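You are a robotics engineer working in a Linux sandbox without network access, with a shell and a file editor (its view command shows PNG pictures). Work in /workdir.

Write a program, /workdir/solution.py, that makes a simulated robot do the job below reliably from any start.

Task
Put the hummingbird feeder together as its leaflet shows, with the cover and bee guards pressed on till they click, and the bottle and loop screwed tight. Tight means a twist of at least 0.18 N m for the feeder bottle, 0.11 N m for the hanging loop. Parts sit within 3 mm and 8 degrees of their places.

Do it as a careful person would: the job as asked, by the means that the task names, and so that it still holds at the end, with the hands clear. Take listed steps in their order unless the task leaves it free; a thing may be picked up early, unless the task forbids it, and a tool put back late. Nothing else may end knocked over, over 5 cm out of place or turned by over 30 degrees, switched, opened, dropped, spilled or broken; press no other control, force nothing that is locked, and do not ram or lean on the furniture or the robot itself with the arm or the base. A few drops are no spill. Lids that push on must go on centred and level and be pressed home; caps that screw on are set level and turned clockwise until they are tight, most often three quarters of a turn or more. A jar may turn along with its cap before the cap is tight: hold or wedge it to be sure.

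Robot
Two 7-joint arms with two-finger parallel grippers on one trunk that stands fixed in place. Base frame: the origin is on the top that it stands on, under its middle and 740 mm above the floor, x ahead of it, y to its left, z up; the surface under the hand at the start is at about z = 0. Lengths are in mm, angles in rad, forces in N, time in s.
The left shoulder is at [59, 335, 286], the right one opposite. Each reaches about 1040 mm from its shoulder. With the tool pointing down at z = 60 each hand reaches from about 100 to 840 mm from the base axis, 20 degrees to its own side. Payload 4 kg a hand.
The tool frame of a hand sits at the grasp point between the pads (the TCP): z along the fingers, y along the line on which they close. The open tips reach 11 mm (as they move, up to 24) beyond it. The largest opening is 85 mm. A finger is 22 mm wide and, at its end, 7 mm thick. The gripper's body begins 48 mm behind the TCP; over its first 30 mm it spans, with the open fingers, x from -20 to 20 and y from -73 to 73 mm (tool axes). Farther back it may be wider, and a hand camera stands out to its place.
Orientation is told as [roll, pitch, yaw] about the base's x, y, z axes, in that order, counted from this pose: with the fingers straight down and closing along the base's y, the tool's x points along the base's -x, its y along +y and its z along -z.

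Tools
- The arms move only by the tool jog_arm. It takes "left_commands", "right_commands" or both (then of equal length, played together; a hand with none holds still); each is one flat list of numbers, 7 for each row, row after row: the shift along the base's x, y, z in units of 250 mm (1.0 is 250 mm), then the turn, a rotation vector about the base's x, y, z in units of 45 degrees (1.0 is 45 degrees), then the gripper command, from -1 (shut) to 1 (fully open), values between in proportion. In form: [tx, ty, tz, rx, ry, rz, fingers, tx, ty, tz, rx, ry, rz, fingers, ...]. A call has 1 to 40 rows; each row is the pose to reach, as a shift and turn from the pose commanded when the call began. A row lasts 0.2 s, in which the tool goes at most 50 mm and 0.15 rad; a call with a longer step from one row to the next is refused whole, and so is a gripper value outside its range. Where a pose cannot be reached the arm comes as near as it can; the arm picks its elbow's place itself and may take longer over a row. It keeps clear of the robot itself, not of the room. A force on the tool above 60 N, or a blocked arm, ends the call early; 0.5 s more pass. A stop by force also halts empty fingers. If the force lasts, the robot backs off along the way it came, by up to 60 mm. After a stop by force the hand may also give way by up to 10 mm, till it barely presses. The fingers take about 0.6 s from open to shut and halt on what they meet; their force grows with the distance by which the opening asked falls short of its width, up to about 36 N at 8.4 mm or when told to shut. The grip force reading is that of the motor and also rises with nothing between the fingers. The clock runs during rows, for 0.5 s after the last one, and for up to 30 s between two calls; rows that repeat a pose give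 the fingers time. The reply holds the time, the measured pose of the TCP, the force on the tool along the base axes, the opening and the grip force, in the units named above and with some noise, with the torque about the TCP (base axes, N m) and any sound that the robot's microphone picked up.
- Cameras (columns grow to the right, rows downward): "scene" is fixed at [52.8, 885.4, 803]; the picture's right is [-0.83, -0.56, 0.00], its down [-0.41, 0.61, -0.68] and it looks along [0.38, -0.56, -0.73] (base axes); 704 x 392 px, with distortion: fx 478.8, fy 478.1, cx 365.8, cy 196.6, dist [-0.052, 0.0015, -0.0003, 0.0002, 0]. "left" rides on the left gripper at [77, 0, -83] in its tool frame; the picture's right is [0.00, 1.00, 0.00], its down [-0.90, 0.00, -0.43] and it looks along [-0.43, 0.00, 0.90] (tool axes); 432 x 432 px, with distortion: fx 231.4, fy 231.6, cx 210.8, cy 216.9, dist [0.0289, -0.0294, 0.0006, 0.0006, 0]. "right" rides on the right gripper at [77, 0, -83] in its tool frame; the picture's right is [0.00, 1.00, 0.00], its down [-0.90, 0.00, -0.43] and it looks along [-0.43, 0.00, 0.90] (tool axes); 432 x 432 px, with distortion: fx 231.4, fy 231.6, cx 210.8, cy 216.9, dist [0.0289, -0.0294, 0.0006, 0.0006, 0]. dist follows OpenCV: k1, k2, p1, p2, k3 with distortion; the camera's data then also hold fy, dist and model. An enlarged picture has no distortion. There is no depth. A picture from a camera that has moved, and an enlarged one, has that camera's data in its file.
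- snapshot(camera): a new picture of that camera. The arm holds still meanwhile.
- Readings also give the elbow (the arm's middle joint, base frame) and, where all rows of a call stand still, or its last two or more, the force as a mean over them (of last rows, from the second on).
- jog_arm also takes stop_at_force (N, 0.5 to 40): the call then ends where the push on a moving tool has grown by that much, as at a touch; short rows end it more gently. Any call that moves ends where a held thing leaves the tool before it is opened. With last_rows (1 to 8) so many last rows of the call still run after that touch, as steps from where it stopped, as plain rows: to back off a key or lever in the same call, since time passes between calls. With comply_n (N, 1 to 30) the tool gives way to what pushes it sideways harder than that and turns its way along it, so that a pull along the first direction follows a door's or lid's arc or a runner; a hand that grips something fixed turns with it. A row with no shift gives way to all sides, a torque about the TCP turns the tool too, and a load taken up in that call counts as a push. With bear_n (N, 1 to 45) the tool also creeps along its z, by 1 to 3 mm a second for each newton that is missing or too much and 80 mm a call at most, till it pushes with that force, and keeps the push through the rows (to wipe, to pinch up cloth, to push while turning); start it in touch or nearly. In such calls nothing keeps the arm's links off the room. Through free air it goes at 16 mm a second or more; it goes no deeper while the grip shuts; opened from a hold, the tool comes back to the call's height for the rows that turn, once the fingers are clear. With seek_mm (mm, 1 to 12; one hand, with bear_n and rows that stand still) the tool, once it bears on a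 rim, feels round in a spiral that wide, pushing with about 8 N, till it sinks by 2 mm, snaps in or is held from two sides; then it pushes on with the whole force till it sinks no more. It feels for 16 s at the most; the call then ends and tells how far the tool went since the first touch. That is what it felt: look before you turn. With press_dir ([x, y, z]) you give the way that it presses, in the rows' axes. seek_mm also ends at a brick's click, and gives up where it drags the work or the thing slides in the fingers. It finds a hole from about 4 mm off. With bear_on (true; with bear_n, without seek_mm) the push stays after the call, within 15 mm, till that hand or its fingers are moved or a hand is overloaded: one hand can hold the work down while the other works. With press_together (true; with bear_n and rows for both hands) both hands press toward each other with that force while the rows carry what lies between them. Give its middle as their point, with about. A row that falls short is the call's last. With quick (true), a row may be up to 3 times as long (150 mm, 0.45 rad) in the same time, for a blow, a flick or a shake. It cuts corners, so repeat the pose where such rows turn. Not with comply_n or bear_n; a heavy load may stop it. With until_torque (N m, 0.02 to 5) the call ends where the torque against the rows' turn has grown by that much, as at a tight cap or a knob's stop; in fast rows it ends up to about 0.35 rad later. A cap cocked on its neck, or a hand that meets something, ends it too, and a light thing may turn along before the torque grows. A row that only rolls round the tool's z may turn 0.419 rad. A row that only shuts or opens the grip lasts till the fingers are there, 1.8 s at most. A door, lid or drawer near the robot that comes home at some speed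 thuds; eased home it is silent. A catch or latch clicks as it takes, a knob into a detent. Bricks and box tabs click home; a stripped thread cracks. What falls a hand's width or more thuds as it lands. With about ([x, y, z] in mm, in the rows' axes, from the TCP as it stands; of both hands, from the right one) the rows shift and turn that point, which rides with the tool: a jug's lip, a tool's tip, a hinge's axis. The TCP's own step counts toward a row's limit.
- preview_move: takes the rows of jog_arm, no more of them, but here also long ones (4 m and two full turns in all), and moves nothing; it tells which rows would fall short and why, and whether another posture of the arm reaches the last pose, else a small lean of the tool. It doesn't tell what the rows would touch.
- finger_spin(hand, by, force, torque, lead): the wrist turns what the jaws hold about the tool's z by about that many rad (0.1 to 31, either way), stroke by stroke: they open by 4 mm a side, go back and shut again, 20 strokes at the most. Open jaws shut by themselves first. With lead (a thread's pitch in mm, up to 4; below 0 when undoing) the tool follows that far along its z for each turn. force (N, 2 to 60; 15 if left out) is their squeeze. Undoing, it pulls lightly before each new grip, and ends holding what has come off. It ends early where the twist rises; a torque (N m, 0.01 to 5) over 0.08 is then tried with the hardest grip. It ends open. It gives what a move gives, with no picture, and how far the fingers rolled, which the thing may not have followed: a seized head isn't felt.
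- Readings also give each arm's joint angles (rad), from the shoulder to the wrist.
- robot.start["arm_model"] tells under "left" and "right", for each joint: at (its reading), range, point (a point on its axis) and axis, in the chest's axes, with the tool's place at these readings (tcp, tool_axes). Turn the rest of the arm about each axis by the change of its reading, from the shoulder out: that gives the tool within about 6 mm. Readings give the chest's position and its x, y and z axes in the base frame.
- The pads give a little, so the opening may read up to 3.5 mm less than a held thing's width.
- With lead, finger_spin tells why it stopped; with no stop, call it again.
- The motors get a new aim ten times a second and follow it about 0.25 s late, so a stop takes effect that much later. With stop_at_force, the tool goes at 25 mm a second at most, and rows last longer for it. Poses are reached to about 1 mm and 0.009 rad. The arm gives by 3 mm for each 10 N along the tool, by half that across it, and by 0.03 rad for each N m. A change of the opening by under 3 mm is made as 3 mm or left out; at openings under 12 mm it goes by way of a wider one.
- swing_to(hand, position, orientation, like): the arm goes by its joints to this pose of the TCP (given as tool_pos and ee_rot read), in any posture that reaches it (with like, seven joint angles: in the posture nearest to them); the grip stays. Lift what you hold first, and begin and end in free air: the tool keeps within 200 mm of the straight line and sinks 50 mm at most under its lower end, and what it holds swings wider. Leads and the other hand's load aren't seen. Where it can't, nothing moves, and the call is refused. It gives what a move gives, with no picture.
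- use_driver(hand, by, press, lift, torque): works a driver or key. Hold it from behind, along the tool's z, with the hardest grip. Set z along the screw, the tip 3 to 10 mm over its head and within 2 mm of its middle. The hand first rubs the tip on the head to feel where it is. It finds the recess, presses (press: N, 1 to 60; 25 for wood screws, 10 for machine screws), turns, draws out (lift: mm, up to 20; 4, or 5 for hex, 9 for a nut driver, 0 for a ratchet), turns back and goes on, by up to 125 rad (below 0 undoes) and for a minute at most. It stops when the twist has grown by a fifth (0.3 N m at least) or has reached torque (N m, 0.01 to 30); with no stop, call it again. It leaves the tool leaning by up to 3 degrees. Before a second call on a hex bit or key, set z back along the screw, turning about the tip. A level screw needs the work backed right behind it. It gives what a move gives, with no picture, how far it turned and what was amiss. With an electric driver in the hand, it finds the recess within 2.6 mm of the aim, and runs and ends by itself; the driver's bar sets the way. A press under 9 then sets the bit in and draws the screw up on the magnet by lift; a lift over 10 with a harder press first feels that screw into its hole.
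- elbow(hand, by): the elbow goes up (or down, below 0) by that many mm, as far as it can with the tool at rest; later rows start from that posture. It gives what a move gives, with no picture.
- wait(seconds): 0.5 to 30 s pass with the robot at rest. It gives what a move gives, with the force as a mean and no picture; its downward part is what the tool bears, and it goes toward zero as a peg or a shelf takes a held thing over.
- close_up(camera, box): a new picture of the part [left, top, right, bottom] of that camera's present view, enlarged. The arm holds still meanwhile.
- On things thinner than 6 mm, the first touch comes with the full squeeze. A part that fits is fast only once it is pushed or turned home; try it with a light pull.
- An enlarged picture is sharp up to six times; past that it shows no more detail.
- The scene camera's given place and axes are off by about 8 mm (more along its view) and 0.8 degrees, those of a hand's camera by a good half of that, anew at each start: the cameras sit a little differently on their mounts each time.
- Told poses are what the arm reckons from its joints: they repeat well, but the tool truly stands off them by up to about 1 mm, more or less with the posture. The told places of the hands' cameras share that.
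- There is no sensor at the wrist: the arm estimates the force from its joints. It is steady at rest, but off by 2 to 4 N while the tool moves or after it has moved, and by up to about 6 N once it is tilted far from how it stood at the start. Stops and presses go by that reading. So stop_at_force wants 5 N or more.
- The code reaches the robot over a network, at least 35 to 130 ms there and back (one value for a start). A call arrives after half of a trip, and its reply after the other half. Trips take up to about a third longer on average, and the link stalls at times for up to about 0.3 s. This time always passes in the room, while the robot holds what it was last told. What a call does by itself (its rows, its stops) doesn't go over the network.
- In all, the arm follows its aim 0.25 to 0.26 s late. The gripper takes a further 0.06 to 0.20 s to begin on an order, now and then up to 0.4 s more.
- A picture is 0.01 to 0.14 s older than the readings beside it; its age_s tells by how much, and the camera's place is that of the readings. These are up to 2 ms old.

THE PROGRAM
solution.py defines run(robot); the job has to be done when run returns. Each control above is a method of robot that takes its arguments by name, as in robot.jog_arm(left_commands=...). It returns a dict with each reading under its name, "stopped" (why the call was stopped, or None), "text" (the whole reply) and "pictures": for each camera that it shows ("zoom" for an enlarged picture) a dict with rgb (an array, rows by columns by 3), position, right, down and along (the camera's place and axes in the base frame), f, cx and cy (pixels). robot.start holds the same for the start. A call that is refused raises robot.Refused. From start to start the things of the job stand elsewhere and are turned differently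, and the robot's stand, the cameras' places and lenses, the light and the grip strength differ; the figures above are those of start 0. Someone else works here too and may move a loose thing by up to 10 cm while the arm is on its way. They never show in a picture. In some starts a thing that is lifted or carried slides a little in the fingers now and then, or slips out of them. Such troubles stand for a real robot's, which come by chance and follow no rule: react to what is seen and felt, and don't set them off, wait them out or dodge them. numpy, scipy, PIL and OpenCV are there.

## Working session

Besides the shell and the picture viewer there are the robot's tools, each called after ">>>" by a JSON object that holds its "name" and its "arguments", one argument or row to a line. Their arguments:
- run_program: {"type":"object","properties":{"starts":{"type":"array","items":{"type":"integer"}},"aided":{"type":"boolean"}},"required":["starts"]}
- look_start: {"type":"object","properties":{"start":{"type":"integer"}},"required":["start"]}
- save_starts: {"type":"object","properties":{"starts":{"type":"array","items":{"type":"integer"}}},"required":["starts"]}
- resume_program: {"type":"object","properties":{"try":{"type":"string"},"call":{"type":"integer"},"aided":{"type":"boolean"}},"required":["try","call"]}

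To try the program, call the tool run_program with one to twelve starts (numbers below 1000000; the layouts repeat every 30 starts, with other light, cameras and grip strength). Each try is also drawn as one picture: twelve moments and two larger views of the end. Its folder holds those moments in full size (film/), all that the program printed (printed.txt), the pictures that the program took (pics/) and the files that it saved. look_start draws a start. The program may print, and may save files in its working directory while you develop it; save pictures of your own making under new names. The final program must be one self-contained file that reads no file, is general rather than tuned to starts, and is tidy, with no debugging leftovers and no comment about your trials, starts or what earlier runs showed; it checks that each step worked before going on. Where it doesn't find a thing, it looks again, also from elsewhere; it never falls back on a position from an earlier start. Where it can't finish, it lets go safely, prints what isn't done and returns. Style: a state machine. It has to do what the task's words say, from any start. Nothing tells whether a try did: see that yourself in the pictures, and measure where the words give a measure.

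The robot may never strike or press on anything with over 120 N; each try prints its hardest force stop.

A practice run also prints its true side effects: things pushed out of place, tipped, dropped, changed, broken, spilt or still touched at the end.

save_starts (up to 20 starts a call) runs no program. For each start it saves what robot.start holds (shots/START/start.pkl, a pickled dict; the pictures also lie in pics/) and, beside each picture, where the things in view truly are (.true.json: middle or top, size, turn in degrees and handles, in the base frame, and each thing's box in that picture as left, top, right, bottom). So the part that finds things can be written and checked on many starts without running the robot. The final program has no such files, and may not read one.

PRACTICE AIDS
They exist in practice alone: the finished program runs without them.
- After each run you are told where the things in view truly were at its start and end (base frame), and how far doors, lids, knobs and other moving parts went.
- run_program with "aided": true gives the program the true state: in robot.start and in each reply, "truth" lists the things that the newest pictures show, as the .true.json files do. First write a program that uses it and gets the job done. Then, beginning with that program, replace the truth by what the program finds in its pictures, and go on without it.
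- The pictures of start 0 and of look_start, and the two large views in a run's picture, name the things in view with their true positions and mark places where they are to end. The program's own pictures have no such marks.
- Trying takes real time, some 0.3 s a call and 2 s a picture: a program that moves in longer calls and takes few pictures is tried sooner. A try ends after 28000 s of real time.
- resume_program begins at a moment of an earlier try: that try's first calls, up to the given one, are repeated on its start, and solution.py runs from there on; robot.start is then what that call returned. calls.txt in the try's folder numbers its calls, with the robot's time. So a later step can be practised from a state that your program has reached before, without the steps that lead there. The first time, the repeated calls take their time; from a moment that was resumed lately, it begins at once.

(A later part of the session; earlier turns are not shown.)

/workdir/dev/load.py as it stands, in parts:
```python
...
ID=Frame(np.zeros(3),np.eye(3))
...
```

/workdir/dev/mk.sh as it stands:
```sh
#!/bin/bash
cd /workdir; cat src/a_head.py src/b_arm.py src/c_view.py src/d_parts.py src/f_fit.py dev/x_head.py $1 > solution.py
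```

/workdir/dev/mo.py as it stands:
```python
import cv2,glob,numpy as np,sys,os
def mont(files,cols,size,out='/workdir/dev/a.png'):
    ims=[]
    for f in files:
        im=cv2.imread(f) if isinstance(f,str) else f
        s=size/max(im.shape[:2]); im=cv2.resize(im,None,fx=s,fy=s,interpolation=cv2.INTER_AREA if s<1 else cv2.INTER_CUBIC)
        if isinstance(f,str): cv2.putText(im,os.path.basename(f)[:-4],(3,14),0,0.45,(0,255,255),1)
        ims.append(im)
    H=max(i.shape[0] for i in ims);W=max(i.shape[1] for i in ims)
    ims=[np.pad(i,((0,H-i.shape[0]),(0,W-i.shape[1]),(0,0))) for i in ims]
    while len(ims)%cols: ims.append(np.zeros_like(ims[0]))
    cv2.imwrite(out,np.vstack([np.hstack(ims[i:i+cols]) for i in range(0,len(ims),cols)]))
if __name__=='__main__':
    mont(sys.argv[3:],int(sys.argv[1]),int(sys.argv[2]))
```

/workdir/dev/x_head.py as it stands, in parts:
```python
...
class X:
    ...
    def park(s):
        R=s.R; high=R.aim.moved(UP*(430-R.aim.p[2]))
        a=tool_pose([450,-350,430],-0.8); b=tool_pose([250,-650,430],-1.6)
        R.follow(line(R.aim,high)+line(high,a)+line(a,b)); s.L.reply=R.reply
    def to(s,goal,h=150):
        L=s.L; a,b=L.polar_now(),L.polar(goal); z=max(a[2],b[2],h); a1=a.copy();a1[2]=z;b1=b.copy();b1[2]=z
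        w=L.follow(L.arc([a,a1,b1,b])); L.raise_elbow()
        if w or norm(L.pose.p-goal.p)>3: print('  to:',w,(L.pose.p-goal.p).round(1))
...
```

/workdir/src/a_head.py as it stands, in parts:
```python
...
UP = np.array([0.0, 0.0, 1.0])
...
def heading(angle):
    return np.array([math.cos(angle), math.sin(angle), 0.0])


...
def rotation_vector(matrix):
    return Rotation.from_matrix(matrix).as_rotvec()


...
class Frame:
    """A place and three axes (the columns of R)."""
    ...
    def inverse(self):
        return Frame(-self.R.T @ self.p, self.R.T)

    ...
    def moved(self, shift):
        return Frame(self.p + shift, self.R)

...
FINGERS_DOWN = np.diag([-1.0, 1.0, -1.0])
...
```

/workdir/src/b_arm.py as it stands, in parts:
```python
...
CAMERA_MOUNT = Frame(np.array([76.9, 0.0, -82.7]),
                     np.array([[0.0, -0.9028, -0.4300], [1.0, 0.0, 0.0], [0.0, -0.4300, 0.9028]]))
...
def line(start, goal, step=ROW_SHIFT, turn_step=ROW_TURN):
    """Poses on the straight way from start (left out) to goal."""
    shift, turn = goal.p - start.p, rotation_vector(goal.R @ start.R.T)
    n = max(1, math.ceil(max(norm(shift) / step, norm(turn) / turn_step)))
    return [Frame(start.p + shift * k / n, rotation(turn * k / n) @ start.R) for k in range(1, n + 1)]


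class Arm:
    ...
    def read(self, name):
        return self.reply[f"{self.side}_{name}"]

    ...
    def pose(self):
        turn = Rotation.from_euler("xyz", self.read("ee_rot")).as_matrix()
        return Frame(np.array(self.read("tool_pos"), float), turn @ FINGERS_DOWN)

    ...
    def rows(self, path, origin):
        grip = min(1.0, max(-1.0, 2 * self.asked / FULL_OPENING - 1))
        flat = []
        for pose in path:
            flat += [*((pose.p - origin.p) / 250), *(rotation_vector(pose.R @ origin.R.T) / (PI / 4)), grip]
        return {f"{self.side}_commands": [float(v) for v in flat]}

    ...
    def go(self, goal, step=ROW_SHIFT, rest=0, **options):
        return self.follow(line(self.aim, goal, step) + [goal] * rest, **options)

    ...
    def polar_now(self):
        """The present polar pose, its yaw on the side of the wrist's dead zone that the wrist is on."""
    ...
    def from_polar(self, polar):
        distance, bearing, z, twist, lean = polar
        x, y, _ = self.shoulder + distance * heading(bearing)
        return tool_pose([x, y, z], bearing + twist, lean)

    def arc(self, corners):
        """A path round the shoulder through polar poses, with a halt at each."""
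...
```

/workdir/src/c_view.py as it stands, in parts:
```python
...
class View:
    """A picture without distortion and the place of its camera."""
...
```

>>> {"name": "resume_program", "arguments": {
  "try": "024_start0",
  "call": 396,
  "aided": true
}}

```text
start 0: the program ran to its end; ended at 601 s after 40 calls; force stops 0; side effects: feeder guard2 is still touched; feeder loop is still touched; picture: runs/025_start0/film.png
truly, at the start (base frame, mm): feeder basin middle [289.0, 342.0, 12.0], turned -92.0 degrees; perch ring middle [263.0, 168.0, 12.0], turned -84.0 degrees; feeder flower middle [351.0, 486.0, 5.0], turned -149.0 degrees; feeder flower middle [408.0, 285.0, 5.0], turned -116.0 degrees; feeder flower middle [521.0, 35.0, 5.0], turned 140.0 degrees; feeder flower middle [542.0, 130.0, 5.0], turned 59.0 degrees; ant moat middle [479.0, 519.0, 11.0], turned -110.0 degrees; feeder cover middle [196.0, 485.0, 17.0], turned -93.0 degrees; bee guard middle [406.0, 542.0, 7.0], turned 133.0 degrees; bee guard middle [406.0, 386.0, 7.0], turned -103.0 degrees; bee guard middle [496.0, 330.0, 7.0], turned 160.0 degrees; bee guard middle [382.0, 170.0, 7.0], turned -14.0 degrees; feeder bottle middle [407.0, 631.0, 28.0], turned 27.0 degrees; hanging loop middle [461.0, 219.0, 10.0], turned 10.0 degrees; feeder leaflet middle [634.0, 460.0, 133.0], turned -90.0 degrees; sealing ring middle [385.0, -20.0, 5.0], turned -90.0 degrees
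truly, at the end (base frame, mm): feeder basin middle [422.0, 80.0, 12.0], turned -165.0 degrees; perch ring middle [422.0, 80.0, 26.0], turned -170.0 degrees; feeder flower middle [412.0, 120.0, 33.0], turned 135.0 degrees; feeder flower middle [382.0, 69.0, 33.0], turned -102.0 degrees; feeder flower middle [461.0, 89.0, 34.0], turned 153.0 degrees; feeder flower middle [431.0, 40.0, 33.0], turned -16.0 degrees; ant moat middle [422.0, 80.0, 160.0], turned 111.0 degrees; feeder cover middle [422.0, 80.0, 34.0], turned -167.0 degrees; bee guard middle [413.0, 120.0, 42.0], turned 52.0 degrees; bee guard middle [462.0, 89.0, 43.0], turned -89.0 degrees; bee guard middle [431.0, 40.0, 42.0], turned 103.0 degrees; bee guard middle [382.0, 71.0, 42.0], turned 16.0 degrees; feeder bottle middle [421.0, 80.0, 111.0], turned -79.0 degrees; hanging loop middle [421.0, 80.0, 193.0], turned -147.0 degrees; sealing ring middle [385.0, -20.0, 5.0], turned -90.0 degrees; medium fountain tier middle [410.0, -120.0, 14.0], turned -90.0 degrees
[ 4.33743611e+02 -6.21643139e-01  1.92400000e+02 -4.89356017e+00
 -2.00016201e-03] [1.117, 0.466, 0.716, 1.754, -0.349, 1.044, 2.098]
0.09127596655285677 0.05916641706771591
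[-0.34591216  0.14973293 -0.17566223] None [-0.28897037  0.27248514  0.02433777]
14.8 [0.513, 1.134, 0.471, 1.496, -1.321, 1.597, 2.705]
0.000 [-3.5, 0.8, 15.0] M 0.11 Rt -0.15 [0.8, -1.0, 2.2] [] T 171.0 rel -51.0 b [413.0, 78.0] 0 cov -147.0 b-c 91.0
0.060 [-3.0, 0.4, 15.1] M 0.19 Rt 1.91 [-0.8, -2.8, 2.2] [] T 171.0 rel -52.0 b [414.0, 78.0] 0 cov -149.0 b-c 91.0
0.118 [-0.3, 0.2, 14.4] M 0.39 Rt 3.45 [-1.7, -4.4, 2.2] [] T 171.0 rel -54.0 b [415.0, 78.0] 0 cov -150.0 b-c 91.0
0.177 [-0.6, 0.6, 14.2] M 0.33 Rt 4.31 [-2.2, -4.6, 2.4] [] T 171.0 rel -57.0 b [415.0, 78.0] 0 cov -151.0 b-c 91.0
0.231 [0.3, 0.7, 13.2] M 0.4 Rt 5.21 [-2.8, -5.3, 2.5] [] T 171.0 rel -58.0 b [415.0, 78.0] 0 cov -152.0 b-c 90.0
0.294 [0.2, 1.3, 14.9] M 0.42 Rt 6.02 [-3.4, -5.8, 2.7] [] T 171.0 rel -59.0 b [416.0, 78.0] 0 cov -153.0 b-c 90.0
0.355 [0.7, 1.6, 14.4] M 0.19 Rt 6.32 [-3.7, -5.9, 2.7] [] T 171.0 rel -59.0 b [416.0, 78.0] 0 cov -154.0 b-c 90.0
0.409 [-0.6, 1.5, 15.7] M 0.4 Rt 6.40 [-3.7, -5.9, 2.8] [] T 171.0 rel -60.0 b [416.0, 78.0] 0 cov -154.0 b-c 90.0
0.474 [1.9, 1.9, 15.0] M 0.44 Rt 7.45 [-4.5, -6.9, 3.2] [] T 171.0 rel -62.0 b [416.0, 78.0] 0 cov -155.0 b-c 90.0
0.526 [1.6, 1.8, 15.0] M 0.39 Rt 7.82 [-4.7, -7.1, 3.3] [] T 171.0 rel -62.0 b [416.0, 78.0] 0 cov -156.0 b-c 90.0
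0.589 [2.4, 2.5, 14.5] M 0.42 Rt 8.68 [-5.4, -7.5, 3.3] [] T 171.0 rel -63.0 b [417.0, 78.0] 0 cov -157.0 b-c 89.0
0.648 [2.7, 3.1, 15.0] M 0.5 Rt 9.34 [-5.9, -8.0, 3.6] [] T 171.0 rel -64.0 b [418.0, 79.0] 0 cov -159.0 b-c 89.0
0.708 [4.6, 3.9, 14.7] M 0.44 Rt 10.23 [-6.2, -9.1, 3.9] [] T 171.0 rel -64.0 b [419.0, 79.0] 0 cov -161.0 b-c 89.0
0.764 [5.4, 2.9, 14.7] M 0.58 Rt 10.62 [-6.6, -9.2, 4.2] [] T 171.0 rel -66.0 b [419.0, 79.0] 0 cov -162.0 b-c 89.0
0.821 [5.8, 3.5, 15.4] M 0.54 Rt 11.44 [-7.3, -9.7, 5.0] [] T 171.0 rel -66.0 b [420.0, 79.0] 0 cov -164.0 b-c 89.0
0.879 [6.1, 3.3, 15.7] M 0.61 Rt 11.77 [-7.6, -9.5, 5.0] [] T 171.0 rel -68.0 b [420.0, 79.0] 0 cov -165.0 b-c 89.0
0.943 [6.6, 4.4, 15.1] M 0.61 Rt 12.67 [-8.9, -9.5, 5.4] [] T 171.0 rel -68.0 b [421.0, 80.0] 0 cov -167.0 b-c 88.0
```

```bash
cd /workdir && cat dev/load.py; cat > dev/t4.py <<'EOF'
exec(open('dev/load.py').read())
import pickle
for s in range(0,40,4):
    d=pickle.load(open(f'shots/{s}/start.pkl','rb')); p=d['pictures']['left']
    T=Frame(np.array(d['left_tool_pos']),Rotation.from_euler('xyz',d['left_ee_rot']).as_matrix()@FINGERS_DOWN)
    C=T.inverse()@Frame(np.array(p['position']),np.c_[p['right'],p['down'],p['along']])
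    print(s,C.p.round(2),rotation_vector(C.R@CAMERA_MOUNT.R.T).round(4),p['f'],p['cx'],p['cy'],p['rgb'].shape)
EOF
python3 dev/t4.py
cat > dev/x14.py <<'EOF'
def run(robot):
    x=X(robot); L=x.L; x.park(); np.set_printoptions(suppress=True,precision=2)
    def cmp(tag,g,cam=True):
        a=L.pose; s=''
        if cam:
            v=View(robot.close_up(camera='left',box=[180,180,252,252])['pictures']['zoom'],ID); L.reply=robot.wait(seconds=0.5); b=L.pose
            s=('settle',b.p-a.p,'cam-told',v.tool.p-b.p,'in tool',b.R.T@(v.tool.p-b.p),rotation_vector(b.R.T@v.tool.R)*1000)
        print(tag,'err',a.p-g.p,rotation_vector(a.R@g.R.T)*1000,*s); L.aim=L.pose
    for pol in ([330,0.1,150,-1,0],[330,0.1,150,-3,0],[330,0.1,150,-5,0],[520,-0.7,150,-1,0],[520,-0.7,150,-4,0]):
        g=L.from_polar(pol); x.to(g); cmp('to',g)
        L.go(g,rest=1); cmp(' fix',g,0); L.go(g,rest=1); cmp(' fix',g,0)
        g=g.moved(-UP*35); L.go(g,rest=1); cmp(' down',g,0); g=g.moved(-UP*25); L.go(g,step=3,stop_at_force=8); cmp(' slow',g)
        for k in range(3):
            g=g.moved(0.8*heading(k*2.1)+UP*3); L.go(g,rest=1); cmp('  hop',g,0); g=g.moved(-UP*3); L.go(g,step=1.5,stop_at_force=8); cmp('  dn',g,0)
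EOF
dev/mk.sh dev/x14.py
```

```text
import pickle,glob,sys,time
sys.path.insert(0,'/workdir/dev')
from mo import mont
for f in sorted(glob.glob('/workdir/src/[a-y]_*.py')): exec(compile(open(f).read(),f,'exec'))
ID=Frame(np.zeros(3),np.eye(3))
NAMES={'feeder basin':BASIN,'feeder cover':COVER,'perch ring':PERCH,'feeder flower':FLOWER,'bee guard':GUARD,'feeder bottle':BOTTLE,'ant moat':MOAT,'hanging loop':LOOP}
def true_parts(T):
    parts=[]
    for t in T:
        if t['name'] in NAMES:
            c=t['centre'];k=NAMES[t['name']]; a=math.radians(t['yaw'])
            parts.append(Part(k,lying(k,c,a if k is BOTTLE else a-PI/2) if t['tilt'] else upright([c[0],c[1],0],a)))
    return parts
0 [ 76.9   0.7 -82.7] [-0.      0.0004  0.    ] 231.4 210.8 216.9 (432, 432, 3)
4 [ 76.57  -0.1  -82.85] [ 0.0001 -0.0007  0.0006] 231.4 210.8 216.9 (432, 432, 3)
8 [ 77.4  -0.2 -82.7] [ 0.0004 -0.0002  0.001 ] 231.4 210.8 216.9 (432, 432, 3)
12 [ 77.5   0.6 -82.8] [-0.0003 -0.0005 -0.0008] 231.4 210.8 216.9 (432, 432, 3)
16 [ 76.5  -0.3 -83. ] [ 0.0002 -0.0008  0.0002] 231.4 210.8 216.9 (432, 432, 3)
20 [ 77.6   0.5 -82.9] [0.0008 0.0001 0.0015] 231.4 210.8 216.9 (432, 432, 3)
24 [ 76.7   -0.67 -83.  ] [ 0.0014 -0.0001  0.0005] 231.4 210.8 216.9 (432, 432, 3)
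28 [ 76.4   0.3 -82.6] [ 0.0003 -0.0002 -0.    ] 231.4 210.8 216.9 (432, 432, 3)
32 [ 76.7   0.9 -82.7] [-0.0007  0.0007 -0.0005] 231.4 210.8 216.9 (432, 432, 3)
36 [ 75.5  -0.2 -79.6] [-0.0004  0.0005 -0.0002] 231.4 210.8 216.9 (432, 432, 3)
```

>>> {"name": "run_program", "arguments": {
  "starts": [0]
}}

```text
start 0: the program ran to its end; ended at 96 s after 76 calls; force stops 0; side effects: none; picture: runs/026_start0/film.png
truly, at the start (base frame, mm): feeder basin middle [289.0, 342.0, 12.0], turned -92.0 degrees; perch ring middle [263.0, 168.0, 12.0], turned -84.0 degrees; feeder flower middle [351.0, 486.0, 5.0], turned -149.0 degrees; feeder flower middle [408.0, 285.0, 5.0], turned -116.0 degrees; feeder flower middle [521.0, 35.0, 5.0], turned 140.0 degrees; feeder flower middle [542.0, 130.0, 5.0], turned 59.0 degrees; ant moat middle [479.0, 519.0, 11.0], turned -110.0 degrees; feeder cover middle [196.0, 485.0, 17.0], turned -93.0 degrees; bee guard middle [406.0, 542.0, 7.0], turned 133.0 degrees; bee guard middle [406.0, 386.0, 7.0], turned -103.0 degrees; bee guard middle [496.0, 330.0, 7.0], turned 160.0 degrees; bee guard middle [382.0, 170.0, 7.0], turned -14.0 degrees; feeder bottle middle [407.0, 631.0, 28.0], turned 27.0 degrees; hanging loop middle [461.0, 219.0, 10.0], turned 10.0 degrees; feeder leaflet middle [634.0, 460.0, 133.0], turned -90.0 degrees; sealing ring middle [385.0, -20.0, 5.0], turned -90.0 degrees
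truly, at the end (base frame, mm): feeder basin middle [289.0, 342.0, 12.0], turned -92.0 degrees; perch ring middle [263.0, 168.0, 12.0], turned -84.0 degrees; feeder flower middle [351.0, 486.0, 5.0], turned -149.0 degrees; feeder flower middle [408.0, 285.0, 5.0], turned -116.0 degrees; feeder flower middle [521.0, 35.0, 5.0], turned 140.0 degrees; feeder flower middle [542.0, 130.0, 5.0], turned 59.0 degrees; ant moat middle [479.0, 519.0, 11.0], turned -110.0 degrees; feeder cover middle [196.0, 485.0, 17.0], turned -93.0 degrees; bee guard middle [406.0, 542.0, 7.0], turned 133.0 degrees; bee guard middle [406.0, 386.0, 7.0], turned -103.0 degrees; bee guard middle [496.0, 330.0, 7.0], turned 160.0 degrees; bee guard middle [382.0, 170.0, 7.0], turned -14.0 degrees; feeder bottle middle [407.0, 631.0, 28.0], turned 27.0 degrees; hanging loop middle [461.0, 219.0, 10.0], turned 10.0 degrees; sealing ring middle [385.0, -20.0, 5.0], turned -90.0 degrees; medium fountain tier middle [410.0, -120.0, 14.0], turned -90.0 degrees
-1.48  0.08]
  hop err [ 0.35  0.35 -0.1 ] [ 1.94  0.48 -1.  ]
  dn err [ 0.05 -0.05 -0.3 ] [-6.3  -3.64  7.99]
  hop err [ 0.15 -0.04 -0.1 ] [ 1.94  0.48 -1.  ]
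  dn err [-0.95 -0.54  0.2 ] [ 1.94  0.48 -1.  ]
  hop err [ 0.44  0.86 -0.1 ] [ 1.94  0.48 -1.  ]
  dn err [-0.06 -0.74 -0.4 ] [ 1.94  0.48 -1.  ]
to err [-0.15  0.25  0.3 ] [0.93 4.91 0.81] settle [0.  0.1 0.1] cam-told [-0.34  0.44 -0.11] in tool [-0.37  0.42  0.12] [-0.8   0.25  1.43]
 fix err [ 0.35 -0.85  0.6 ] [0.93 4.91 2.81]
 fix err [-0.45  0.15 -0.4 ] [ 4.53 -2.91 -6.19]
 down err [-0.35  0.15 -0.1 ] [-2.95  0.56  0.81]
 slow err [ 1.05 -0.05  0.  ] [-2.95  0.56  0.81] settle [0. 0. 0.] cam-told [-0.23  0.6   0.16] in tool [-0.55  0.34 -0.17] [-2.19  1.47 -0.33]
  hop err [ 0.25 -0.05  0.  ] [-3.32 -1.41  0.82]
  dn err [-0.25 -0.05 -0.5 ] [2.9  4.54 0.82]
  hop err [-0.45 -0.14  0.6 ] [ 8.47 -3.64  0.81]
  dn err [ 0.25 -0.04 -0.6 ] [-1.59  2.34  0.81]
  hop err [0.44 0.56 0.8 ] [0.   0.   0.81]
  dn err [-0.26 -0.54 -0.9 ] [-1.96  0.38 -6.19]
to err [-0.22 -0.61  0.1 ] [3.62 4.57 0.01] settle [0.2 0.4 0.3] cam-told [-0.24  0.6  -0.07] in tool [ 0.56 -0.31  0.07] [ 1.3   1.16 -0.47]
 fix err [-0.02 -0.21  0.3 ] [ 1.64  4.83 -1.  ]
 fix err [-0.32  0.79  0.1 ] [ 1.07 -7.2  -2.01]
 down err [ 0.48  0.29 -0.5 ] [-2.98  0.37  9.  ]
 slow err [-0.32 -0.41  0.1 ] [-4.96  0.65 -2.  ] settle [0.  0.1 0. ] cam-told [-0.19  0.42  0.11] in tool [ 0.39 -0.25 -0.12] [ 0.17 -0.34 -0.57]
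  hop err [-0.32 -0.61  0.4 ] [ 8.66 -3.15 -2.01]
  dn err [ 0.08 -0.01 -0.7 ] [-2.97  0.39 -0.  ]
  hop err [0.19 0.1  0.5 ] [-2.97  0.39 -0.  ]
  dn err [-0.11  0.2  -0.5 ] [2.63 4.7  0.  ]
  hop err [ 0.18 -0.    0.  ] [ 1.59 -3.23 -2.  ]
  dn err [ 0.38 -0.1   0.5 ] [ 1.73 -2.24 -0.  ]
to err [-0.62 -0.01 -0.1 ] [ 3.07 -4.96  1.81] settle [-0.1 -0.1 -0.1] cam-told [-0.21  0.9  -0.11] in tool [-0.91  0.2   0.11] [-1.19  0.3   1.59]
 fix err [ 0.18  0.39 -0.3 ] [-2.04  3.98 -5.19]
 fix err [-0.02  0.39  1.  ] [-2.04  2.97  2.81]
 down err [ 0.08 -0.01 -0.7 ] [ 4.04 -2.94  3.81]
 slow err [-0.62 -0.71 -0.3 ] [ 4.04 -3.96 -5.19] settle [0.2 0.  0.5] cam-told [-0.5   0.57 -0.54] in tool [-0.57  0.5   0.54] [-1.79 -0.55 -0.35]
  hop err [ 0.18 -0.11 -0.1 ] [-2.04  2.97  2.81]
  dn err [ 0.58 -0.11 -0.1 ] [-2.04  2.97  2.81]
  hop err [-0.81  0.2   0.1 ] [ 4.04 -3.96 -5.19]
  dn err [ 0.59 -0.1   0.2 ] [-2.04  2.97  4.81]
  hop err [-0.22  0.6   0.1 ] [-0.97 -3.01 -2.18]
  dn err [ 0.28 -0.7   0.  ] [-0.97 -3.01 -2.18]
```

```bash
cd /workdir && head -20 runs/026_start0/printed.txt; sed -i 's/range(0,40,4)/range(28,40)/' dev/t4.py; python3 dev/t4.py | cut -c1-70
cat > dev/x14.py <<'EOF'
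def run(robot):
    x=X(robot); L=x.L; x.park(); np.set_printoptions(suppress=True,precision=2,linewidth=200)
    def go(g,step=45,rest=0,**o):
        L.reply=robot.jog_arm(**L.rows(line(L.aim,g,step)+[g]*rest,L.aim),**o); L.aim=g
    def cmp(tag,g,n=0):
        a=L.pose; s=[]
        for i in range(n): L.reply=robot.wait(seconds=0.7); s.append(L.pose.p-g.p)
        print(tag,a.p-g.p,(rotation_vector(a.R@g.R.T)*1000).round(0),*s,L.read('joint angles'))
    for pol in ([330,0.1,150,-1,0],[480,-0.7,150,-4,0]):
        g=L.from_polar(pol); path=L.arc([L.polar_now(),np.array(pol)]); L.reply=robot.jog_arm(**L.rows(path,L.aim)); L.aim=g; cmp('to',g,4)
        g=g.moved(-UP*35); go(g,rest=1); cmp(' down',g,3); g=g.moved(-UP*25); go(g,step=3,stop_at_force=8); cmp(' slow',g,3)
        for k in range(6):
            g=g.moved(0.8*heading(k*1.05)+UP*3); go(g,rest=1); cmp('  hop',g); g=g.moved(-UP*3); go(g,step=1.5,stop_at_force=8); cmp('  dn ',g)
EOF
dev/mk.sh dev/x14.py
```

```text
to err [-0.35  0.15 -0.5 ] [ 0.78  0.62 -2.  ] settle [0.2 0.  0.3] cam-told [-0.33  0.51 -0.17] in tool [0.6  0.06 0.17] [1.56 0.21 1.31]
 fix err [ 0.55 -0.65 -0.3 ] [ 1.57  1.24 -3.  ]
 fix err [-0.35  0.35  0.4 ] [-3.13 -2.49  4.  ]
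 down err [-0.35  0.55  0.3 ] [-3.13 -2.49  4.  ]
 slow err [ 0.55 -0.75  0.2 ] [ 5.49  4.34 -4.  ] settle [0.2 0.  0.1] cam-told [-0.11  0.74 -0.36] in tool [0.65 0.37 0.36] [ 1.71  0.98 -1.21]
  hop err [ 0.35  0.15 -0.5 ] [-2.35 -1.87  4.  ]
  dn err [ 0.05  0.35 -0.2 ] [ 0.78  0.62 -2.  ]
  hop err [-0.35 -0.74 -0.1 ] [ 0.78  0.62 -2.  ]
  dn err [-0.35  0.16 -0.1 ] [ 0.78  0.62 -2.  ]
  hop err [0.44 0.06 0.3 ] [ 0.78  0.62 -2.  ]
  dn err [-0.36 -0.24 -0.3 ] [1.56 1.25 6.  ]
to err [ 0.25 -0.25  0.5 ] [ 1.47  2.42 -2.  ] settle [ 0.1 -0.1  0. ] cam-told [-0.45  0.83  0.21] in tool [-0.24 -0.92 -0.21] [-0.18 -0.74  0.75]
 fix err [ 0.35 -0.35  0.5 ] [ 1.46  2.42 -1.  ]
 fix err [-0.55  0.85 -0.7 ] [-4.86 -1.19 -1.  ]
 down err [ 0.15 -0.35 -0.1 ] [ 1.94  0.48 -1.  ]
 slow err [ 0.25 -0.15  0.5 ] [ 1.94  0.48 -1.  ] settle [0.1 0.  0.1] cam-told [-0.45  0.52 -0.08] in tool [-0.31 -0.61  0.08] [ 0.11 -1.48  0.08]
  hop err [ 0.35  0.35 -0.1 ] [ 1.94  0.48 -1.  ]
  dn err [ 0.05 -0.05 -0.3 ] [-6.3  -3.64  7.99]
  hop err [ 0.15 -0.04 -0.1 ] [ 1.94  0.48 -1.  ]
  dn err [-0.95 -0.54  0.2 ] [ 1.94  0.48 -1.  ]
28 [ 76.4   0.3 -82.6] [ 0.0003 -0.0002 -0.    ] 231.4 210.8 216.9 (43
29 [ 77.5   0.4 -82.8] [-0.0012 -0.0005  0.0011] 231.4 210.8 216.9 (43
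30 [ 76.4   0.4 -82.6] [ 0.0003 -0.0025  0.0013] 231.4 210.8 216.9 (43
31 [ 76.27  -0.45 -82.65] [ 0.0016 -0.0007  0.0007] 231.4 210.8 216.9 
32 [ 76.7   0.9 -82.7] [-0.0007  0.0007 -0.0005] 231.4 210.8 216.9 (43
33 [ 76.1   0.3 -82.9] [-0.0016  0.0007 -0.0004] 231.4 210.8 216.9 (43
34 [ 76.8   0.7 -82.9] [0.0003 0.0014 0.0007] 231.4 210.8 216.9 (432, 
35 [ 76.83   0.78 -82.85] [-0.0015  0.0013  0.0001] 231.4 210.8 216.9 
36 [ 75.5  -0.2 -79.6] [-0.0004  0.0005 -0.0002] 231.4 210.8 216.9 (43
37 [ 7.65e+01 -2.00e-02 -8.29e+01] [-0.0017 -0.0012 -0.0017] 231.4 210
38 [ 76.9  -0.2 -83. ] [-0.0007 -0.0016  0.0005] 231.4 210.8 216.9 (43
39 [ 75.97   0.7  -82.75] [ 0.0012 -0.0011  0.0003] 231.4 210.8 216.9 
```

>>> {"name": "run_program", "arguments": {
  "starts": [0],
  "aided": true
}}

```text
start 0: the program ran to its end; ended at 68 s after 51 calls; force stops 0; side effects: none; picture: runs/027_start0/film.png
truly, at the start (base frame, mm): feeder basin middle [289.0, 342.0, 12.0], turned -92.0 degrees; perch ring middle [263.0, 168.0, 12.0], turned -84.0 degrees; feeder flower middle [351.0, 486.0, 5.0], turned -149.0 degrees; feeder flower middle [408.0, 285.0, 5.0], turned -116.0 degrees; feeder flower middle [521.0, 35.0, 5.0], turned 140.0 degrees; feeder flower middle [542.0, 130.0, 5.0], turned 59.0 degrees; ant moat middle [479.0, 519.0, 11.0], turned -110.0 degrees; feeder cover middle [196.0, 485.0, 17.0], turned -93.0 degrees; bee guard middle [406.0, 542.0, 7.0], turned 133.0 degrees; bee guard middle [406.0, 386.0, 7.0], turned -103.0 degrees; bee guard middle [496.0, 330.0, 7.0], turned 160.0 degrees; bee guard middle [382.0, 170.0, 7.0], turned -14.0 degrees; feeder bottle middle [407.0, 631.0, 28.0], turned 27.0 degrees; hanging loop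 middle [461.0, 219.0, 10.0], turned 10.0 degrees; feeder leaflet middle [634.0, 460.0, 133.0], turned -90.0 degrees; sealing ring middle [385.0, -20.0, 5.0], turned -90.0 degrees
truly, at the end (base frame, mm): feeder basin middle [289.0, 342.0, 12.0], turned -92.0 degrees; perch ring middle [263.0, 168.0, 12.0], turned -84.0 degrees; feeder flower middle [351.0, 486.0, 5.0], turned -149.0 degrees; feeder flower middle [408.0, 285.0, 5.0], turned -116.0 degrees; feeder flower middle [521.0, 35.0, 5.0], turned 140.0 degrees; feeder flower middle [542.0, 130.0, 5.0], turned 59.0 degrees; ant moat middle [479.0, 519.0, 11.0], turned -110.0 degrees; feeder cover middle [196.0, 485.0, 17.0], turned -93.0 degrees; bee guard middle [406.0, 542.0, 7.0], turned 133.0 degrees; bee guard middle [406.0, 386.0, 7.0], turned -103.0 degrees; bee guard middle [496.0, 330.0, 7.0], turned 160.0 degrees; bee guard middle [382.0, 170.0, 7.0], turned -14.0 degrees; feeder bottle middle [407.0, 631.0, 28.0], turned 27.0 degrees; hanging loop middle [461.0, 219.0, 10.0], turned 10.0 degrees; sealing ring middle [385.0, -20.0, 5.0], turned -90.0 degrees; medium fountain tier middle [410.0, -120.0, 14.0], turned -90.0 degrees
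 0.35 -0.15 -0.1 ] [-1.  2.  3.] [0.115, 0.424, 0.284, 2.196, -0.225, 0.55, -1.906]
  hop [ 0.05 -0.24 -0.3 ] [-1.  2.  3.] [0.117, 0.417, 0.288, 2.192, -0.222, 0.559, -1.908]
  dn  [ 0.35 -0.24  0.4 ] [-1.  2.  3.] [0.113, 0.424, 0.286, 2.194, -0.225, 0.552, -1.904]
  hop [ 0.05 -0.03 -0.1 ] [-1.  2.  3.] [0.113, 0.417, 0.29, 2.194, -0.222, 0.559, -1.904]
  dn  [ 0.35 -0.13  0.4 ] [-1.  2.  3.] [0.112, 0.424, 0.286, 2.196, -0.225, 0.552, -1.901]
  hop [ 0.85 -0.12 -0.2 ] [-1.  2.  3.] [0.115, 0.417, 0.29, 2.194, -0.222, 0.559, -1.904]
  dn  [ 0.55 -0.12  0.  ] [-1.  2.  3.] [0.112, 0.422, 0.286, 2.197, -0.225, 0.548, -1.901]
  hop [-0.25 -0.13  0.2 ] [-1.  2.  3.] [0.117, 0.414, 0.29, 2.199, -0.222, 0.557, -1.906]
  dn  [ 0.15 -0.13  0.5 ] [-1.  2.  3.] [0.115, 0.421, 0.288, 2.199, -0.225, 0.55, -1.902]
  hop [0.04 0.16 0.  ] [-1.  2.  3.] [0.119, 0.415, 0.291, 2.197, -0.222, 0.557, -1.906]
  dn  [-0.06  0.16 -0.3 ] [-1.  2.  3.] [0.115, 0.424, 0.286, 2.199, -0.227, 0.546, -1.902]
to [ 0.28 -0.08  0.  ] [2. 0. 2.] [ 0.28 -0.18  0.  ] [ 0.28 -0.08  0.  ] [ 0.28 -0.18  0.  ] [ 0.28 -0.18  0.  ] [0.248, 0.689, -0.744, 1.609, 0.522, 1.051, 0.412]
 down [-0.12  0.12  0.  ] [2. 0. 4.] [-0.22  0.02 -0.1 ] [-0.22  0.02 -0.1 ] [-0.22  0.02 -0.1 ] [0.269, 0.735, -0.707, 1.651, 0.56, 0.967, 0.38]
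 slow [0.48 0.42 0.  ] [2. 0. 4.] [0.38 0.22 0.  ] [0.38 0.22 0.  ] [0.38 0.22 0.  ] [0.284, 0.771, -0.677, 1.676, 0.59, 0.909, 0.358]
  hop [0.68 0.22 0.5 ] [ 2. -2.  4.] [0.281, 0.768, -0.681, 1.67, 0.585, 0.918, 0.363]
  dn  [0.68 0.42 0.  ] [2. 0. 5.] [0.272, 0.78, -0.696, 1.672, 0.606, 0.918, 0.346]
  hop [ 0.18 -0.67 -0.1 ] [ 2. -2.  4.] [0.271, 0.775, -0.7, 1.67, 0.602, 0.923, 0.349]
  dn  [ 0.18 -0.17 -0.3 ] [ 2. -2.  4.] [0.272, 0.778, -0.696, 1.674, 0.606, 0.916, 0.346]
  hop [-0.12 -0.26 -0.1 ] [ 2. -2.  4.] [0.269, 0.773, -0.7, 1.674, 0.602, 0.922, 0.349]
  dn  [ 0.18 -0.36 -0.3 ] [ 2. -2.  4.] [0.272, 0.778, -0.696, 1.676, 0.606, 0.916, 0.347]
  hop [ 0.48 -0.05  0.2 ] [ 2. -2.  4.] [0.269, 0.771, -0.7, 1.676, 0.6, 0.922, 0.351]
  dn  [ 0.58 -0.25 -0.3 ] [2. 0. 4.] [0.272, 0.777, -0.695, 1.677, 0.606, 0.915, 0.347]
  hop [ 0.17  0.24 -0.3 ] [ 2. -2.  4.] [0.272, 0.771, -0.698, 1.677, 0.602, 0.92, 0.347]
  dn  [ 0.27 -0.06  0.  ] [2. 0. 4.] [0.274, 0.777, -0.695, 1.677, 0.604, 0.915, 0.346]
  hop [0.36 0.03 0.5 ] [ 2. -2.  4.] [0.272, 0.771, -0.698, 1.672, 0.6, 0.923, 0.349]
  dn  [ 0.36  0.03 -0.7 ] [2. 0. 4.] [0.276, 0.778, -0.693, 1.676, 0.604, 0.915, 0.346]
```

```bash
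cd /workdir && cat runs/027_start0/printed.txt
```

```text
to [-0.45 -0.45  0.3 ] [0. 0. 1.] [-0.25 -0.05  0.2 ] [-0.15 -0.05  0.3 ] [-0.15 -0.05  0.3 ] [-0.15 -0.05  0.3 ] [0.164, 0.283, 0.332, 2.122, -0.134, 0.756, -1.991]
 down [ 0.15  0.05 -0.2 ] [-1.  2.  3.] [0.15 0.15 0.1 ] [0.15 0.15 0.  ] [0.15 0.15 0.  ] [0.138, 0.361, 0.309, 2.171, -0.185, 0.634, -1.943]
 slow [ 0.05  0.25 -0.3 ] [-1.  2.  3.] [ 0.25  0.15 -0.1 ] [ 0.25  0.15 -0.2 ] [ 0.25  0.25 -0.2 ] [0.113, 0.422, 0.283, 2.199, -0.225, 0.546, -1.904]
  hop [ 0.65 -0.15  0.  ] [-1.  2.  3.] [0.119, 0.415, 0.288, 2.192, -0.22, 0.56, -1.911]
  dn  [ 0.35 -0.15 -0.1 ] [-1.  2.  3.] [0.115, 0.424, 0.284, 2.196, -0.225, 0.55, -1.906]
  hop [ 0.05 -0.24 -0.3 ] [-1.  2.  3.] [0.117, 0.417, 0.288, 2.192, -0.222, 0.559, -1.908]
  dn  [ 0.35 -0.24  0.4 ] [-1.  2.  3.] [0.113, 0.424, 0.286, 2.194, -0.225, 0.552, -1.904]
  hop [ 0.05 -0.03 -0.1 ] [-1.  2.  3.] [0.113, 0.417, 0.29, 2.194, -0.222, 0.559, -1.904]
  dn  [ 0.35 -0.13  0.4 ] [-1.  2.  3.] [0.112, 0.424, 0.286, 2.196, -0.225, 0.552, -1.901]
  hop [ 0.85 -0.12 -0.2 ] [-1.  2.  3.] [0.115, 0.417, 0.29, 2.194, -0.222, 0.559, -1.904]
  dn  [ 0.55 -0.12  0.  ] [-1.  2.  3.] [0.112, 0.422, 0.286, 2.197, -0.225, 0.548, -1.901]
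  hop [-0.25 -0.13  0.2 ] [-1.  2.  3.] [0.117, 0.414, 0.29, 2.199, -0.222, 0.557, -1.906]
  dn  [ 0.15 -0.13  0.5 ] [-1.  2.  3.] [0.115, 0.421, 0.288, 2.199, -0.225, 0.55, -1.902]
  hop [0.04 0.16 0.  ] [-1.  2.  3.] [0.119, 0.415, 0.291, 2.197, -0.222, 0.557, -1.906]
  dn  [-0.06  0.16 -0.3 ] [-1.  2.  3.] [0.115, 0.424, 0.286, 2.199, -0.227, 0.546, -1.902]
to [ 0.28 -0.08  0.  ] [2. 0. 2.] [ 0.28 -0.18  0.  ] [ 0.28 -0.08  0.  ] [ 0.28 -0.18  0.  ] [ 0.28 -0.18  0.  ] [0.248, 0.689, -0.744, 1.609, 0.522, 1.051, 0.412]
 down [-0.12  0.12  0.  ] [2. 0. 4.] [-0.22  0.02 -0.1 ] [-0.22  0.02 -0.1 ] [-0.22  0.02 -0.1 ] [0.269, 0.735, -0.707, 1.651, 0.56, 0.967, 0.38]
 slow [0.48 0.42 0.  ] [2. 0. 4.] [0.38 0.22 0.  ] [0.38 0.22 0.  ] [0.38 0.22 0.  ] [0.284, 0.771, -0.677, 1.676, 0.59, 0.909, 0.358]
  hop [0.68 0.22 0.5 ] [ 2. -2.  4.] [0.281, 0.768, -0.681, 1.67, 0.585, 0.918, 0.363]
  dn  [0.68 0.42 0.  ] [2. 0. 5.] [0.272, 0.78, -0.696, 1.672, 0.606, 0.918, 0.346]
  hop [ 0.18 -0.67 -0.1 ] [ 2. -2.  4.] [0.271, 0.775, -0.7, 1.67, 0.602, 0.923, 0.349]
  dn  [ 0.18 -0.17 -0.3 ] [ 2. -2.  4.] [0.272, 0.778, -0.696, 1.674, 0.606, 0.916, 0.346]
  hop [-0.12 -0.26 -0.1 ] [ 2. -2.  4.] [0.269, 0.773, -0.7, 1.674, 0.602, 0.922, 0.349]
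  dn  [ 0.18 -0.36 -0.3 ] [ 2. -2.  4.] [0.272, 0.778, -0.696, 1.676, 0.606, 0.916, 0.347]
  hop [ 0.48 -0.05  0.2 ] [ 2. -2.  4.] [0.269, 0.771, -0.7, 1.676, 0.6, 0.922, 0.351]
  dn  [ 0.58 -0.25 -0.3 ] [2. 0. 4.] [0.272, 0.777, -0.695, 1.677, 0.606, 0.915, 0.347]
  hop [ 0.17  0.24 -0.3 ] [ 2. -2.  4.] [0.272, 0.771, -0.698, 1.677, 0.602, 0.92, 0.347]
  dn  [ 0.27 -0.06  0.  ] [2. 0. 4.] [0.274, 0.777, -0.695, 1.677, 0.604, 0.915, 0.346]
  hop [0.36 0.03 0.5 ] [ 2. -2.  4.] [0.272, 0.771, -0.698, 1.672, 0.6, 0.923, 0.349]
  dn  [ 0.36  0.03 -0.7 ] [2. 0. 4.] [0.276, 0.778, -0.693, 1.676, 0.604, 0.915, 0.346]
```

```bash
cd /workdir && cat > dev/t4.py <<'EOF'
exec(open('dev/load.py').read())
np.set_printoptions(suppress=True,precision=2)
for s in (0,4,6,36,37):
    d=pickle.load(open(f'shots/{s}/start.pkl','rb'))
    for side in ('left','right'):
        p=d['pictures'][side]; v=View(p,ID); print(s,side,d[side+'_tool_pos'],d[side+'_ee_rot'],v.tool.p-d[side+'_tool_pos'],p.get('age_s'),d[side+'_force'])
EOF
python3 dev/t4.py; cat dev/e_collect.py | head -40; cat dev/t2.py
```

```text
0 left [500.4, 561.7, 252.0] [0.0, 0.0, 0.0] [-0.04  0.7  -0.03] 0.098 [0.0, 0.0, 0.0]
0 right [376.3, 0.5, 286.5] [0.002, -0.002, 0.0] [-0.3  -0.85 -0.49] 0.089 [0.0, 0.0, 0.0]
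4 left [453.1, 600.4, 262.1] [0.0, 0.002, 0.0] [ 0.4  -0.16  0.2 ] 0.027 [0.0, 0.0, 0.0]
4 right [375.6, 26.1, 324.4] [0.0, 0.0, 0.0] [-0.92  0.69 -0.21] 0.048 [0.0, 0.0, 0.0]
6 left [441.8, 608.5, 259.4] [-0.002, 0.0, -0.002] [ 0.16 -0.74 -0.02] 0.094 [0.0, 0.0, 0.0]
6 right [369.5, 71.2, 346.2] [0.0, 0.0, 0.0] [ 0.03  1.24 -0.16] 0.077 [0.0, 0.0, 0.0]
36 left [470.9, 559.7, 237.2] [0.0, 0.0, 0.0] [ 1.35 -0.15 -3.13] 0.082 [0.0, 0.0, 0.0]
36 right [374.7, 35.2, 338.0] [0.002, 0.0, 0.0] [0.46 0.48 0.37] 0.098 [0.0, 0.0, 0.0]
37 left [472.9, 531.1, 279.8] [0.001, 0.0, 0.0] [0.5  0.26 0.3 ] 0.039 [0.0, 0.0, 0.0]
37 right [376.4, 1.2, 269.7] [0.0, 0.0, 0.0] [-0.77  0.3   0.33] 0.023 [0.0, 0.0, 0.0]
import pickle,time
NAMES={'feeder basin':BASIN,'feeder cover':COVER,'perch ring':PERCH,'feeder flower':FLOWER,'bee guard':GUARD,'feeder bottle':BOTTLE,'ant moat':MOAT,'hanging loop':LOOP}
def run(robot):
    R=Arm(robot,'right'); L=Arm(robot,'left'); T=list(robot.start['truth'])
    def note(r):
        for t in r['truth']:
            if not any(o['name']==t['name'] and norm(np.subtract(o['centre'],t['centre']))<3 for o in T): T.append(t)
    high=R.aim.moved(UP*(430-R.aim.p[2]))
    a=tool_pose([450,-350,430],-0.8); b=tool_pose([250,-650,430],-1.6)
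    R.follow(line(R.aim,high)+line(high,a)+line(a,b))
    L.reply=R.reply
    st=[np.array([520+20*(-1)**i,math.radians(35-11*i),370,-0.5,0]) for i in range(10)]
    st+=[np.array([250+20*(-1)**i,math.radians(-65+20*i),330,-PI,0]) for i in range(8)]
    now=L.polar_now(); up=now.copy(); up[2]=370
    L.follow(L.arc([now,up])); out=[]; log=[]
    for s in st:
        path=L.arc([L.polar_now(),s]); w=L.follow(path); L.raise_elbow()
        if w: log.append(w)
        r=robot.snapshot(camera='left'); note(r); out.append(r['pictures']['left'])
    cols=[[60,330,48,340],[60,-330,48,340],[0,0,70,500]]
    parts=[]
    for t in T:
        c=t['centre']
        if t['name']=='feeder leaflet':
            for x in range(0,200,10):
                for y in range(-210,211,10): cols.append([c[0]-96+x,c[1]+y,4,min(265,x*1.73+10)])
        elif t['name'] in NAMES:
            k=NAMES[t['name']]; a=math.radians(t['yaw'])
            parts.append(Part(k,lying(k,c,a if k is BOTTLE else a-PI/2) if t['tilt'] else upright([c[0],c[1],0],a)))
        elif t['foot_top_z'][0]<5: cols.append([c[0],c[1],max(t['size'][:2])/2,t['foot_top_z'][1]])
    cols=np.array(cols,float)
    def world(skip=None): return np.vstack([cols]+[p.columns() for p in parts if p is not skip])
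    def route(goal,gap):
        a,b=L.polar_now(),L.polar(goal); balls=hand_balls(gap); W=world()
        need=min(15,clearance([L.aim,goal],balls,W).min()-1)
        for h in (0,130,200,290):
            for via in (0,1):
                z=max(a[2],b[2],h); a1=a.copy();a1[2]=z;b1=b.copy();b1[2]=z
                a2=a1.copy();a2[0]=380;b2=b1.copy();b2[0]=380
                path=L.arc([a,a1,a2,b2,b1,b] if via else [a,a1,b1,b])
exec(open('/workdir/dev/load.py').read())
def solve(looks):
    obs=[]
    for tag,fr,z,T in looks:
        if tag!='cal': continue
        v=View(z,ID); im=v.rgb.astype(float)
        y=ndimage.gaussian_filter(im[...,0]-im[...,2],1); m=y>0.55*np.percentile(y,99.5)
        l,n=ndimage.label(ndimage.binary_fill_holes(m)&~m); k=np.argmax(np.bincount(l.ravel())[1:])+1
        r,c=ndimage.center_of_mass(l==k); obs.append((v.told,(np.array([c,r])-v.centre)/v.f)); c0=fr[0]
    def res(x):
        E=Frame(x[:3],rotation(x[3:6])); o=[]
        for t,ray in obs:
            d=(t@E).inverse().apply([x[6],x[7],14]); o+=list(d[:2]-ray*d[2])
        return o
    s=optimize.least_squares(res,np.r_[np.zeros(6),c0[:2]]); print('cal',len(obs),s.x.round(3),np.std(s.fun).round(3))
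    return Frame(s.x[:3],rotation(s.x[3:6]))
if __name__=='__main__':
  ims=[]
  for f in sorted(glob.glob('runs/008*/data.pkl')):
    D=pickle.load(open(f,'rb')); E=solve(D['looks']); V=[View(p,E) for p in D['survey']]; g=table_colour(V); P=true_parts(D['truth'])
    t=time.time(); O=Overview(V,g,(-60,-450),(800,780),[[60,330,46,330]]); parts=[]
    for k in KINDS:
        F=O.find(k,0.25); parts+=[p for s,p in F[:k.count]]
        print(k.name,[(round(s,2),int(min(norm((p.middle-q.middle)[:2]) for q in P if q.kind is k))) for s,p in F],end='; ')
    print(time.time()-t); t=time.time()
    C=[stereo_points(V[i],[V[i-1],V[i+1]]) for i in list(range(1,9))+list(range(11,17))]
    cols=room_columns(C,parts); print('stereo',time.time()-t,len(cols))
    im=np.dstack([O.layer('value',0)[0]]*3).astype(np.uint8)
    for x,y,r,top in cols: cv2.circle(im,(int((x+60)/2),int((y+450)/2)),2,cv2.applyColorMap(np.uint8([[min(255,top)]]),cv2.COLORMAP_JET)[0,0].tolist(),-1)
    for t in D['truth']:
        if t['name']=='feeder leaflet': x,y,_=t['centre']; cv2.rectangle(im,(int((x-96+60)/2),int((y-210+450)/2)),(int((x+96+60)/2),int((y+210+450)/2)),(255,255,255),1)
    ims.append(im)
  mont(ims,4,615)
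```

```bash
cd /workdir && sed -n 40,80p dev/e_collect.py; grep -rh "heard" runs/*/printed.txt | grep -o "heard[^']*" | sort | uniq -c; grep -rho "stopped in[^']*" runs/*/printed.txt | sed 's/row [0-9]*/row N/' | sort | uniq -c; cat dev/t3.py; cat dev/mo.py
```

```text
                path=L.arc([a,a1,a2,b2,b1,b] if via else [a,a1,b1,b])
                if clearance(path,balls,W).min()>=need and L.reaches(path): return path
    def zoom(c,rad):
        v=View(dict(out[0],position=(L.pose@CAMERA_MOUNT).p,**dict(zip(('right','down','along'),(L.pose@CAMERA_MOUNT).R.T))),Frame(np.zeros(3),np.eye(3)))
        u=v.project(c); h=min(215,max(36,v.scale(c)*rad)); u=np.clip(u,h,432-h)
        r=robot.close_up(camera='left',box=[int(x) for x in (*(u-h),*(u+h))]); return r['pictures']['zoom'],r['truth']
    looks=[]; rng=np.random.default_rng(int(T[0]['centre'][0]))
    g=min((p for p in parts if p.kind is GUARD),key=lambda p:abs(L.polar(p.frame)[0]-380)+(p.frame.p[0]>450)*200)
    c=g.frame.apply([0,0,14])
    for tw in (-0.8,-2.4,-3.9,-5.4):
        for off,h in (([0,0],60),([50,30],170)):
            pose=tool_pose(c+UP*h,L.polar(g.frame)[1]+tw); pose=pose.moved(-pose.R@[*off,0])
            path=route(pose,85) if clearance([pose],hand_balls(85),world())[0]>10 and L.strain(pose)<9 else None
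            if path: L.follow(path); looks.append(('cal',g.frame,*zoom(c,10)))
    for p in sorted(parts,key=lambda p:L.polar(p.frame)[1]):
        k=p.kind; cand=[]; W=world(p); balls=hand_balls(k.opening if k is not LOOP else 44)
        for yaw in np.arange(24)*TAU/24:
            for lean in np.radians([0,8,-8,16,-16,24,-24,32,-32,40,-40]):
                pt=p.middle if k not in (COVER,PERCH) else p.frame.apply([0,0,25])
                pose=grip_pose(pt,k.grip_z if p.stands else 6,k.width,yaw,lean); s=max(L.strain(pose),L.strain(pose.back(70)))
                if s<9:
                    cl=clearance([pose,pose.back(35),pose.back(70)],balls,W).min()
                    if cl>2: cand.append((s+abs(lean)*4+max(0,15-cl)/5+rng.random()*.3,pose,cl))
        cand.sort(key=lambda c:c[0]); n=0
        for cost,pose,cl in cand[:25]:
            n+=1; pre=pose.back(75 if k.radius<30 and k is not BOTTLE else 130); path=route(pre,85)
            if path and L.reaches(path+line(pre,pose)): break
        else: log.append('NONE %s r=%d cands %d'%(k.name,L.polar(p.frame)[0],len(cand))); continue
        w=L.follow(path+path[-1:]); L.raise_elbow()
        if n>1 or w or L.polar(p.frame)[0]<140: log.append('%s r=%d n=%d lean=%d tw=%.1f cl=%d %s'%(k.name,L.polar(p.frame)[0],n,math.degrees(pose.lean),L.polar(pose)[3],cl,w))
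        looks.append((k.name,p.frame,*zoom(p.middle,max(k.radius,k.height/2)+18)))
        if rng.random()<.4: r=robot.snapshot(camera='left'); looks.append(('wide',p.frame,r['pictures']['left'],r['truth']))
    pickle.dump(dict(survey=out,truth=T,looks=[(a,(f.p,f.R),b,c) for a,f,b,c in looks]),open('data.pkl','wb'))
    print('; '.join(log))
      5 heard: snap
      1 stopped in row N (left hand): the arm was blocked (hand on the other arm); the commanded pose is now the measured one
      3 stopped in row N (left hand): the force
     10 stopped in row N (left hand): the force 
     23 stopped in row N (left hand): the force on the tool changed by as much as was asked; the commanded pose now lies on the row
      1 stopped in row N (left hand): the torqu
      2 stopped in row N (right hand): the arm was blocked (hand on the other arm); the commanded pose is now the measured one
exec(open('/workdir/dev/load.py').read())
def hole(v):
    im=v.rgb.astype(float)
    y=ndimage.gaussian_filter(im[...,0]-im[...,2],1); m=y>0.55*np.percentile(y,99.5)
    l,n=ndimage.label(ndimage.binary_fill_holes(m)&~m); k=np.argmax(np.bincount(l.ravel())[1:])+1
    r,c=ndimage.center_of_mass(l==k); return np.array([c,r])
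def solve(pics,c0,prior=True):
    obs=[]
    for z in pics:
        v=View(z,ID); obs.append((v.told,(hole(v)-v.centre)/v.f))
    def res(x):
        E=Frame(x[:3],rotation(x[3:6])); o=[]
        for t,ray in obs:
            d=(t@E).inverse().apply([x[6],x[7],14]); o+=list(d[:2]-ray*d[2])
        return np.r_[o,x[:3]/4*0.15*prior,x[3:6]/0.007*0.15*prior]
    s=optimize.least_squares(res,np.r_[np.zeros(6),c0[:2]]); 
    cov=np.linalg.inv(s.jac.T@s.jac)*0.15**2
    print('cal',len(obs),s.x.round(3),np.std(s.fun[:-6]).round(3),np.sqrt(np.diag(cov)).round(3))
    return Frame(s.x[:3],rotation(s.x[3:6]))
P=pickle.load(open('runs/012_start0/pics.pkl','rb'))
E=solve([p[1] for p in P if p[0]=='cal'],[382,170])
if __name__=='__main__':
    solve([p[1] for p in P if p[0]=='cal'],[382,170],False)
    pickle.dump((E.p,E.R),open('dev/E0.pkl','wb'))
    Q=[p for p in P if p[0]!='cal']; print([(i,p[0]) for i,p in enumerate(P) if p[0]!='cal'])
    mont([p[1]['rgb'][...,::-1].copy() for p in Q[:20]],5,380)
import cv2,glob,numpy as np,sys,os
def mont(files,cols,size,out='/workdir/dev/a.png'):
    ims=[]
    for f in files:
        im=cv2.imread(f) if isinstance(f,str) else f
        s=size/max(im.shape[:2]); im=cv2.resize(im,None,fx=s,fy=s,interpolation=cv2.INTER_AREA if s<1 else cv2.INTER_CUBIC)
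        if isinstance(f,str): cv2.putText(im,os.path.basename(f)[:-4],(3,14),0,0.45,(0,255,255),1)
        ims.append(im)
    H=max(i.shape[0] for i in ims);W=max(i.shape[1] for i in ims)
    ims=[np.pad(i,((0,H-i.shape[0]),(0,W-i.shape[1]),(0,0))) for i in ims]
    while len(ims)%cols: ims.append(np.zeros_like(ims[0]))
    cv2.imwrite(out,np.vstack([np.hstack(ims[i:i+cols]) for i in range(0,len(ims),cols)]))
if __name__=='__main__':
    mont(sys.argv[3:],int(sys.argv[1]),int(sys.argv[2]))
```

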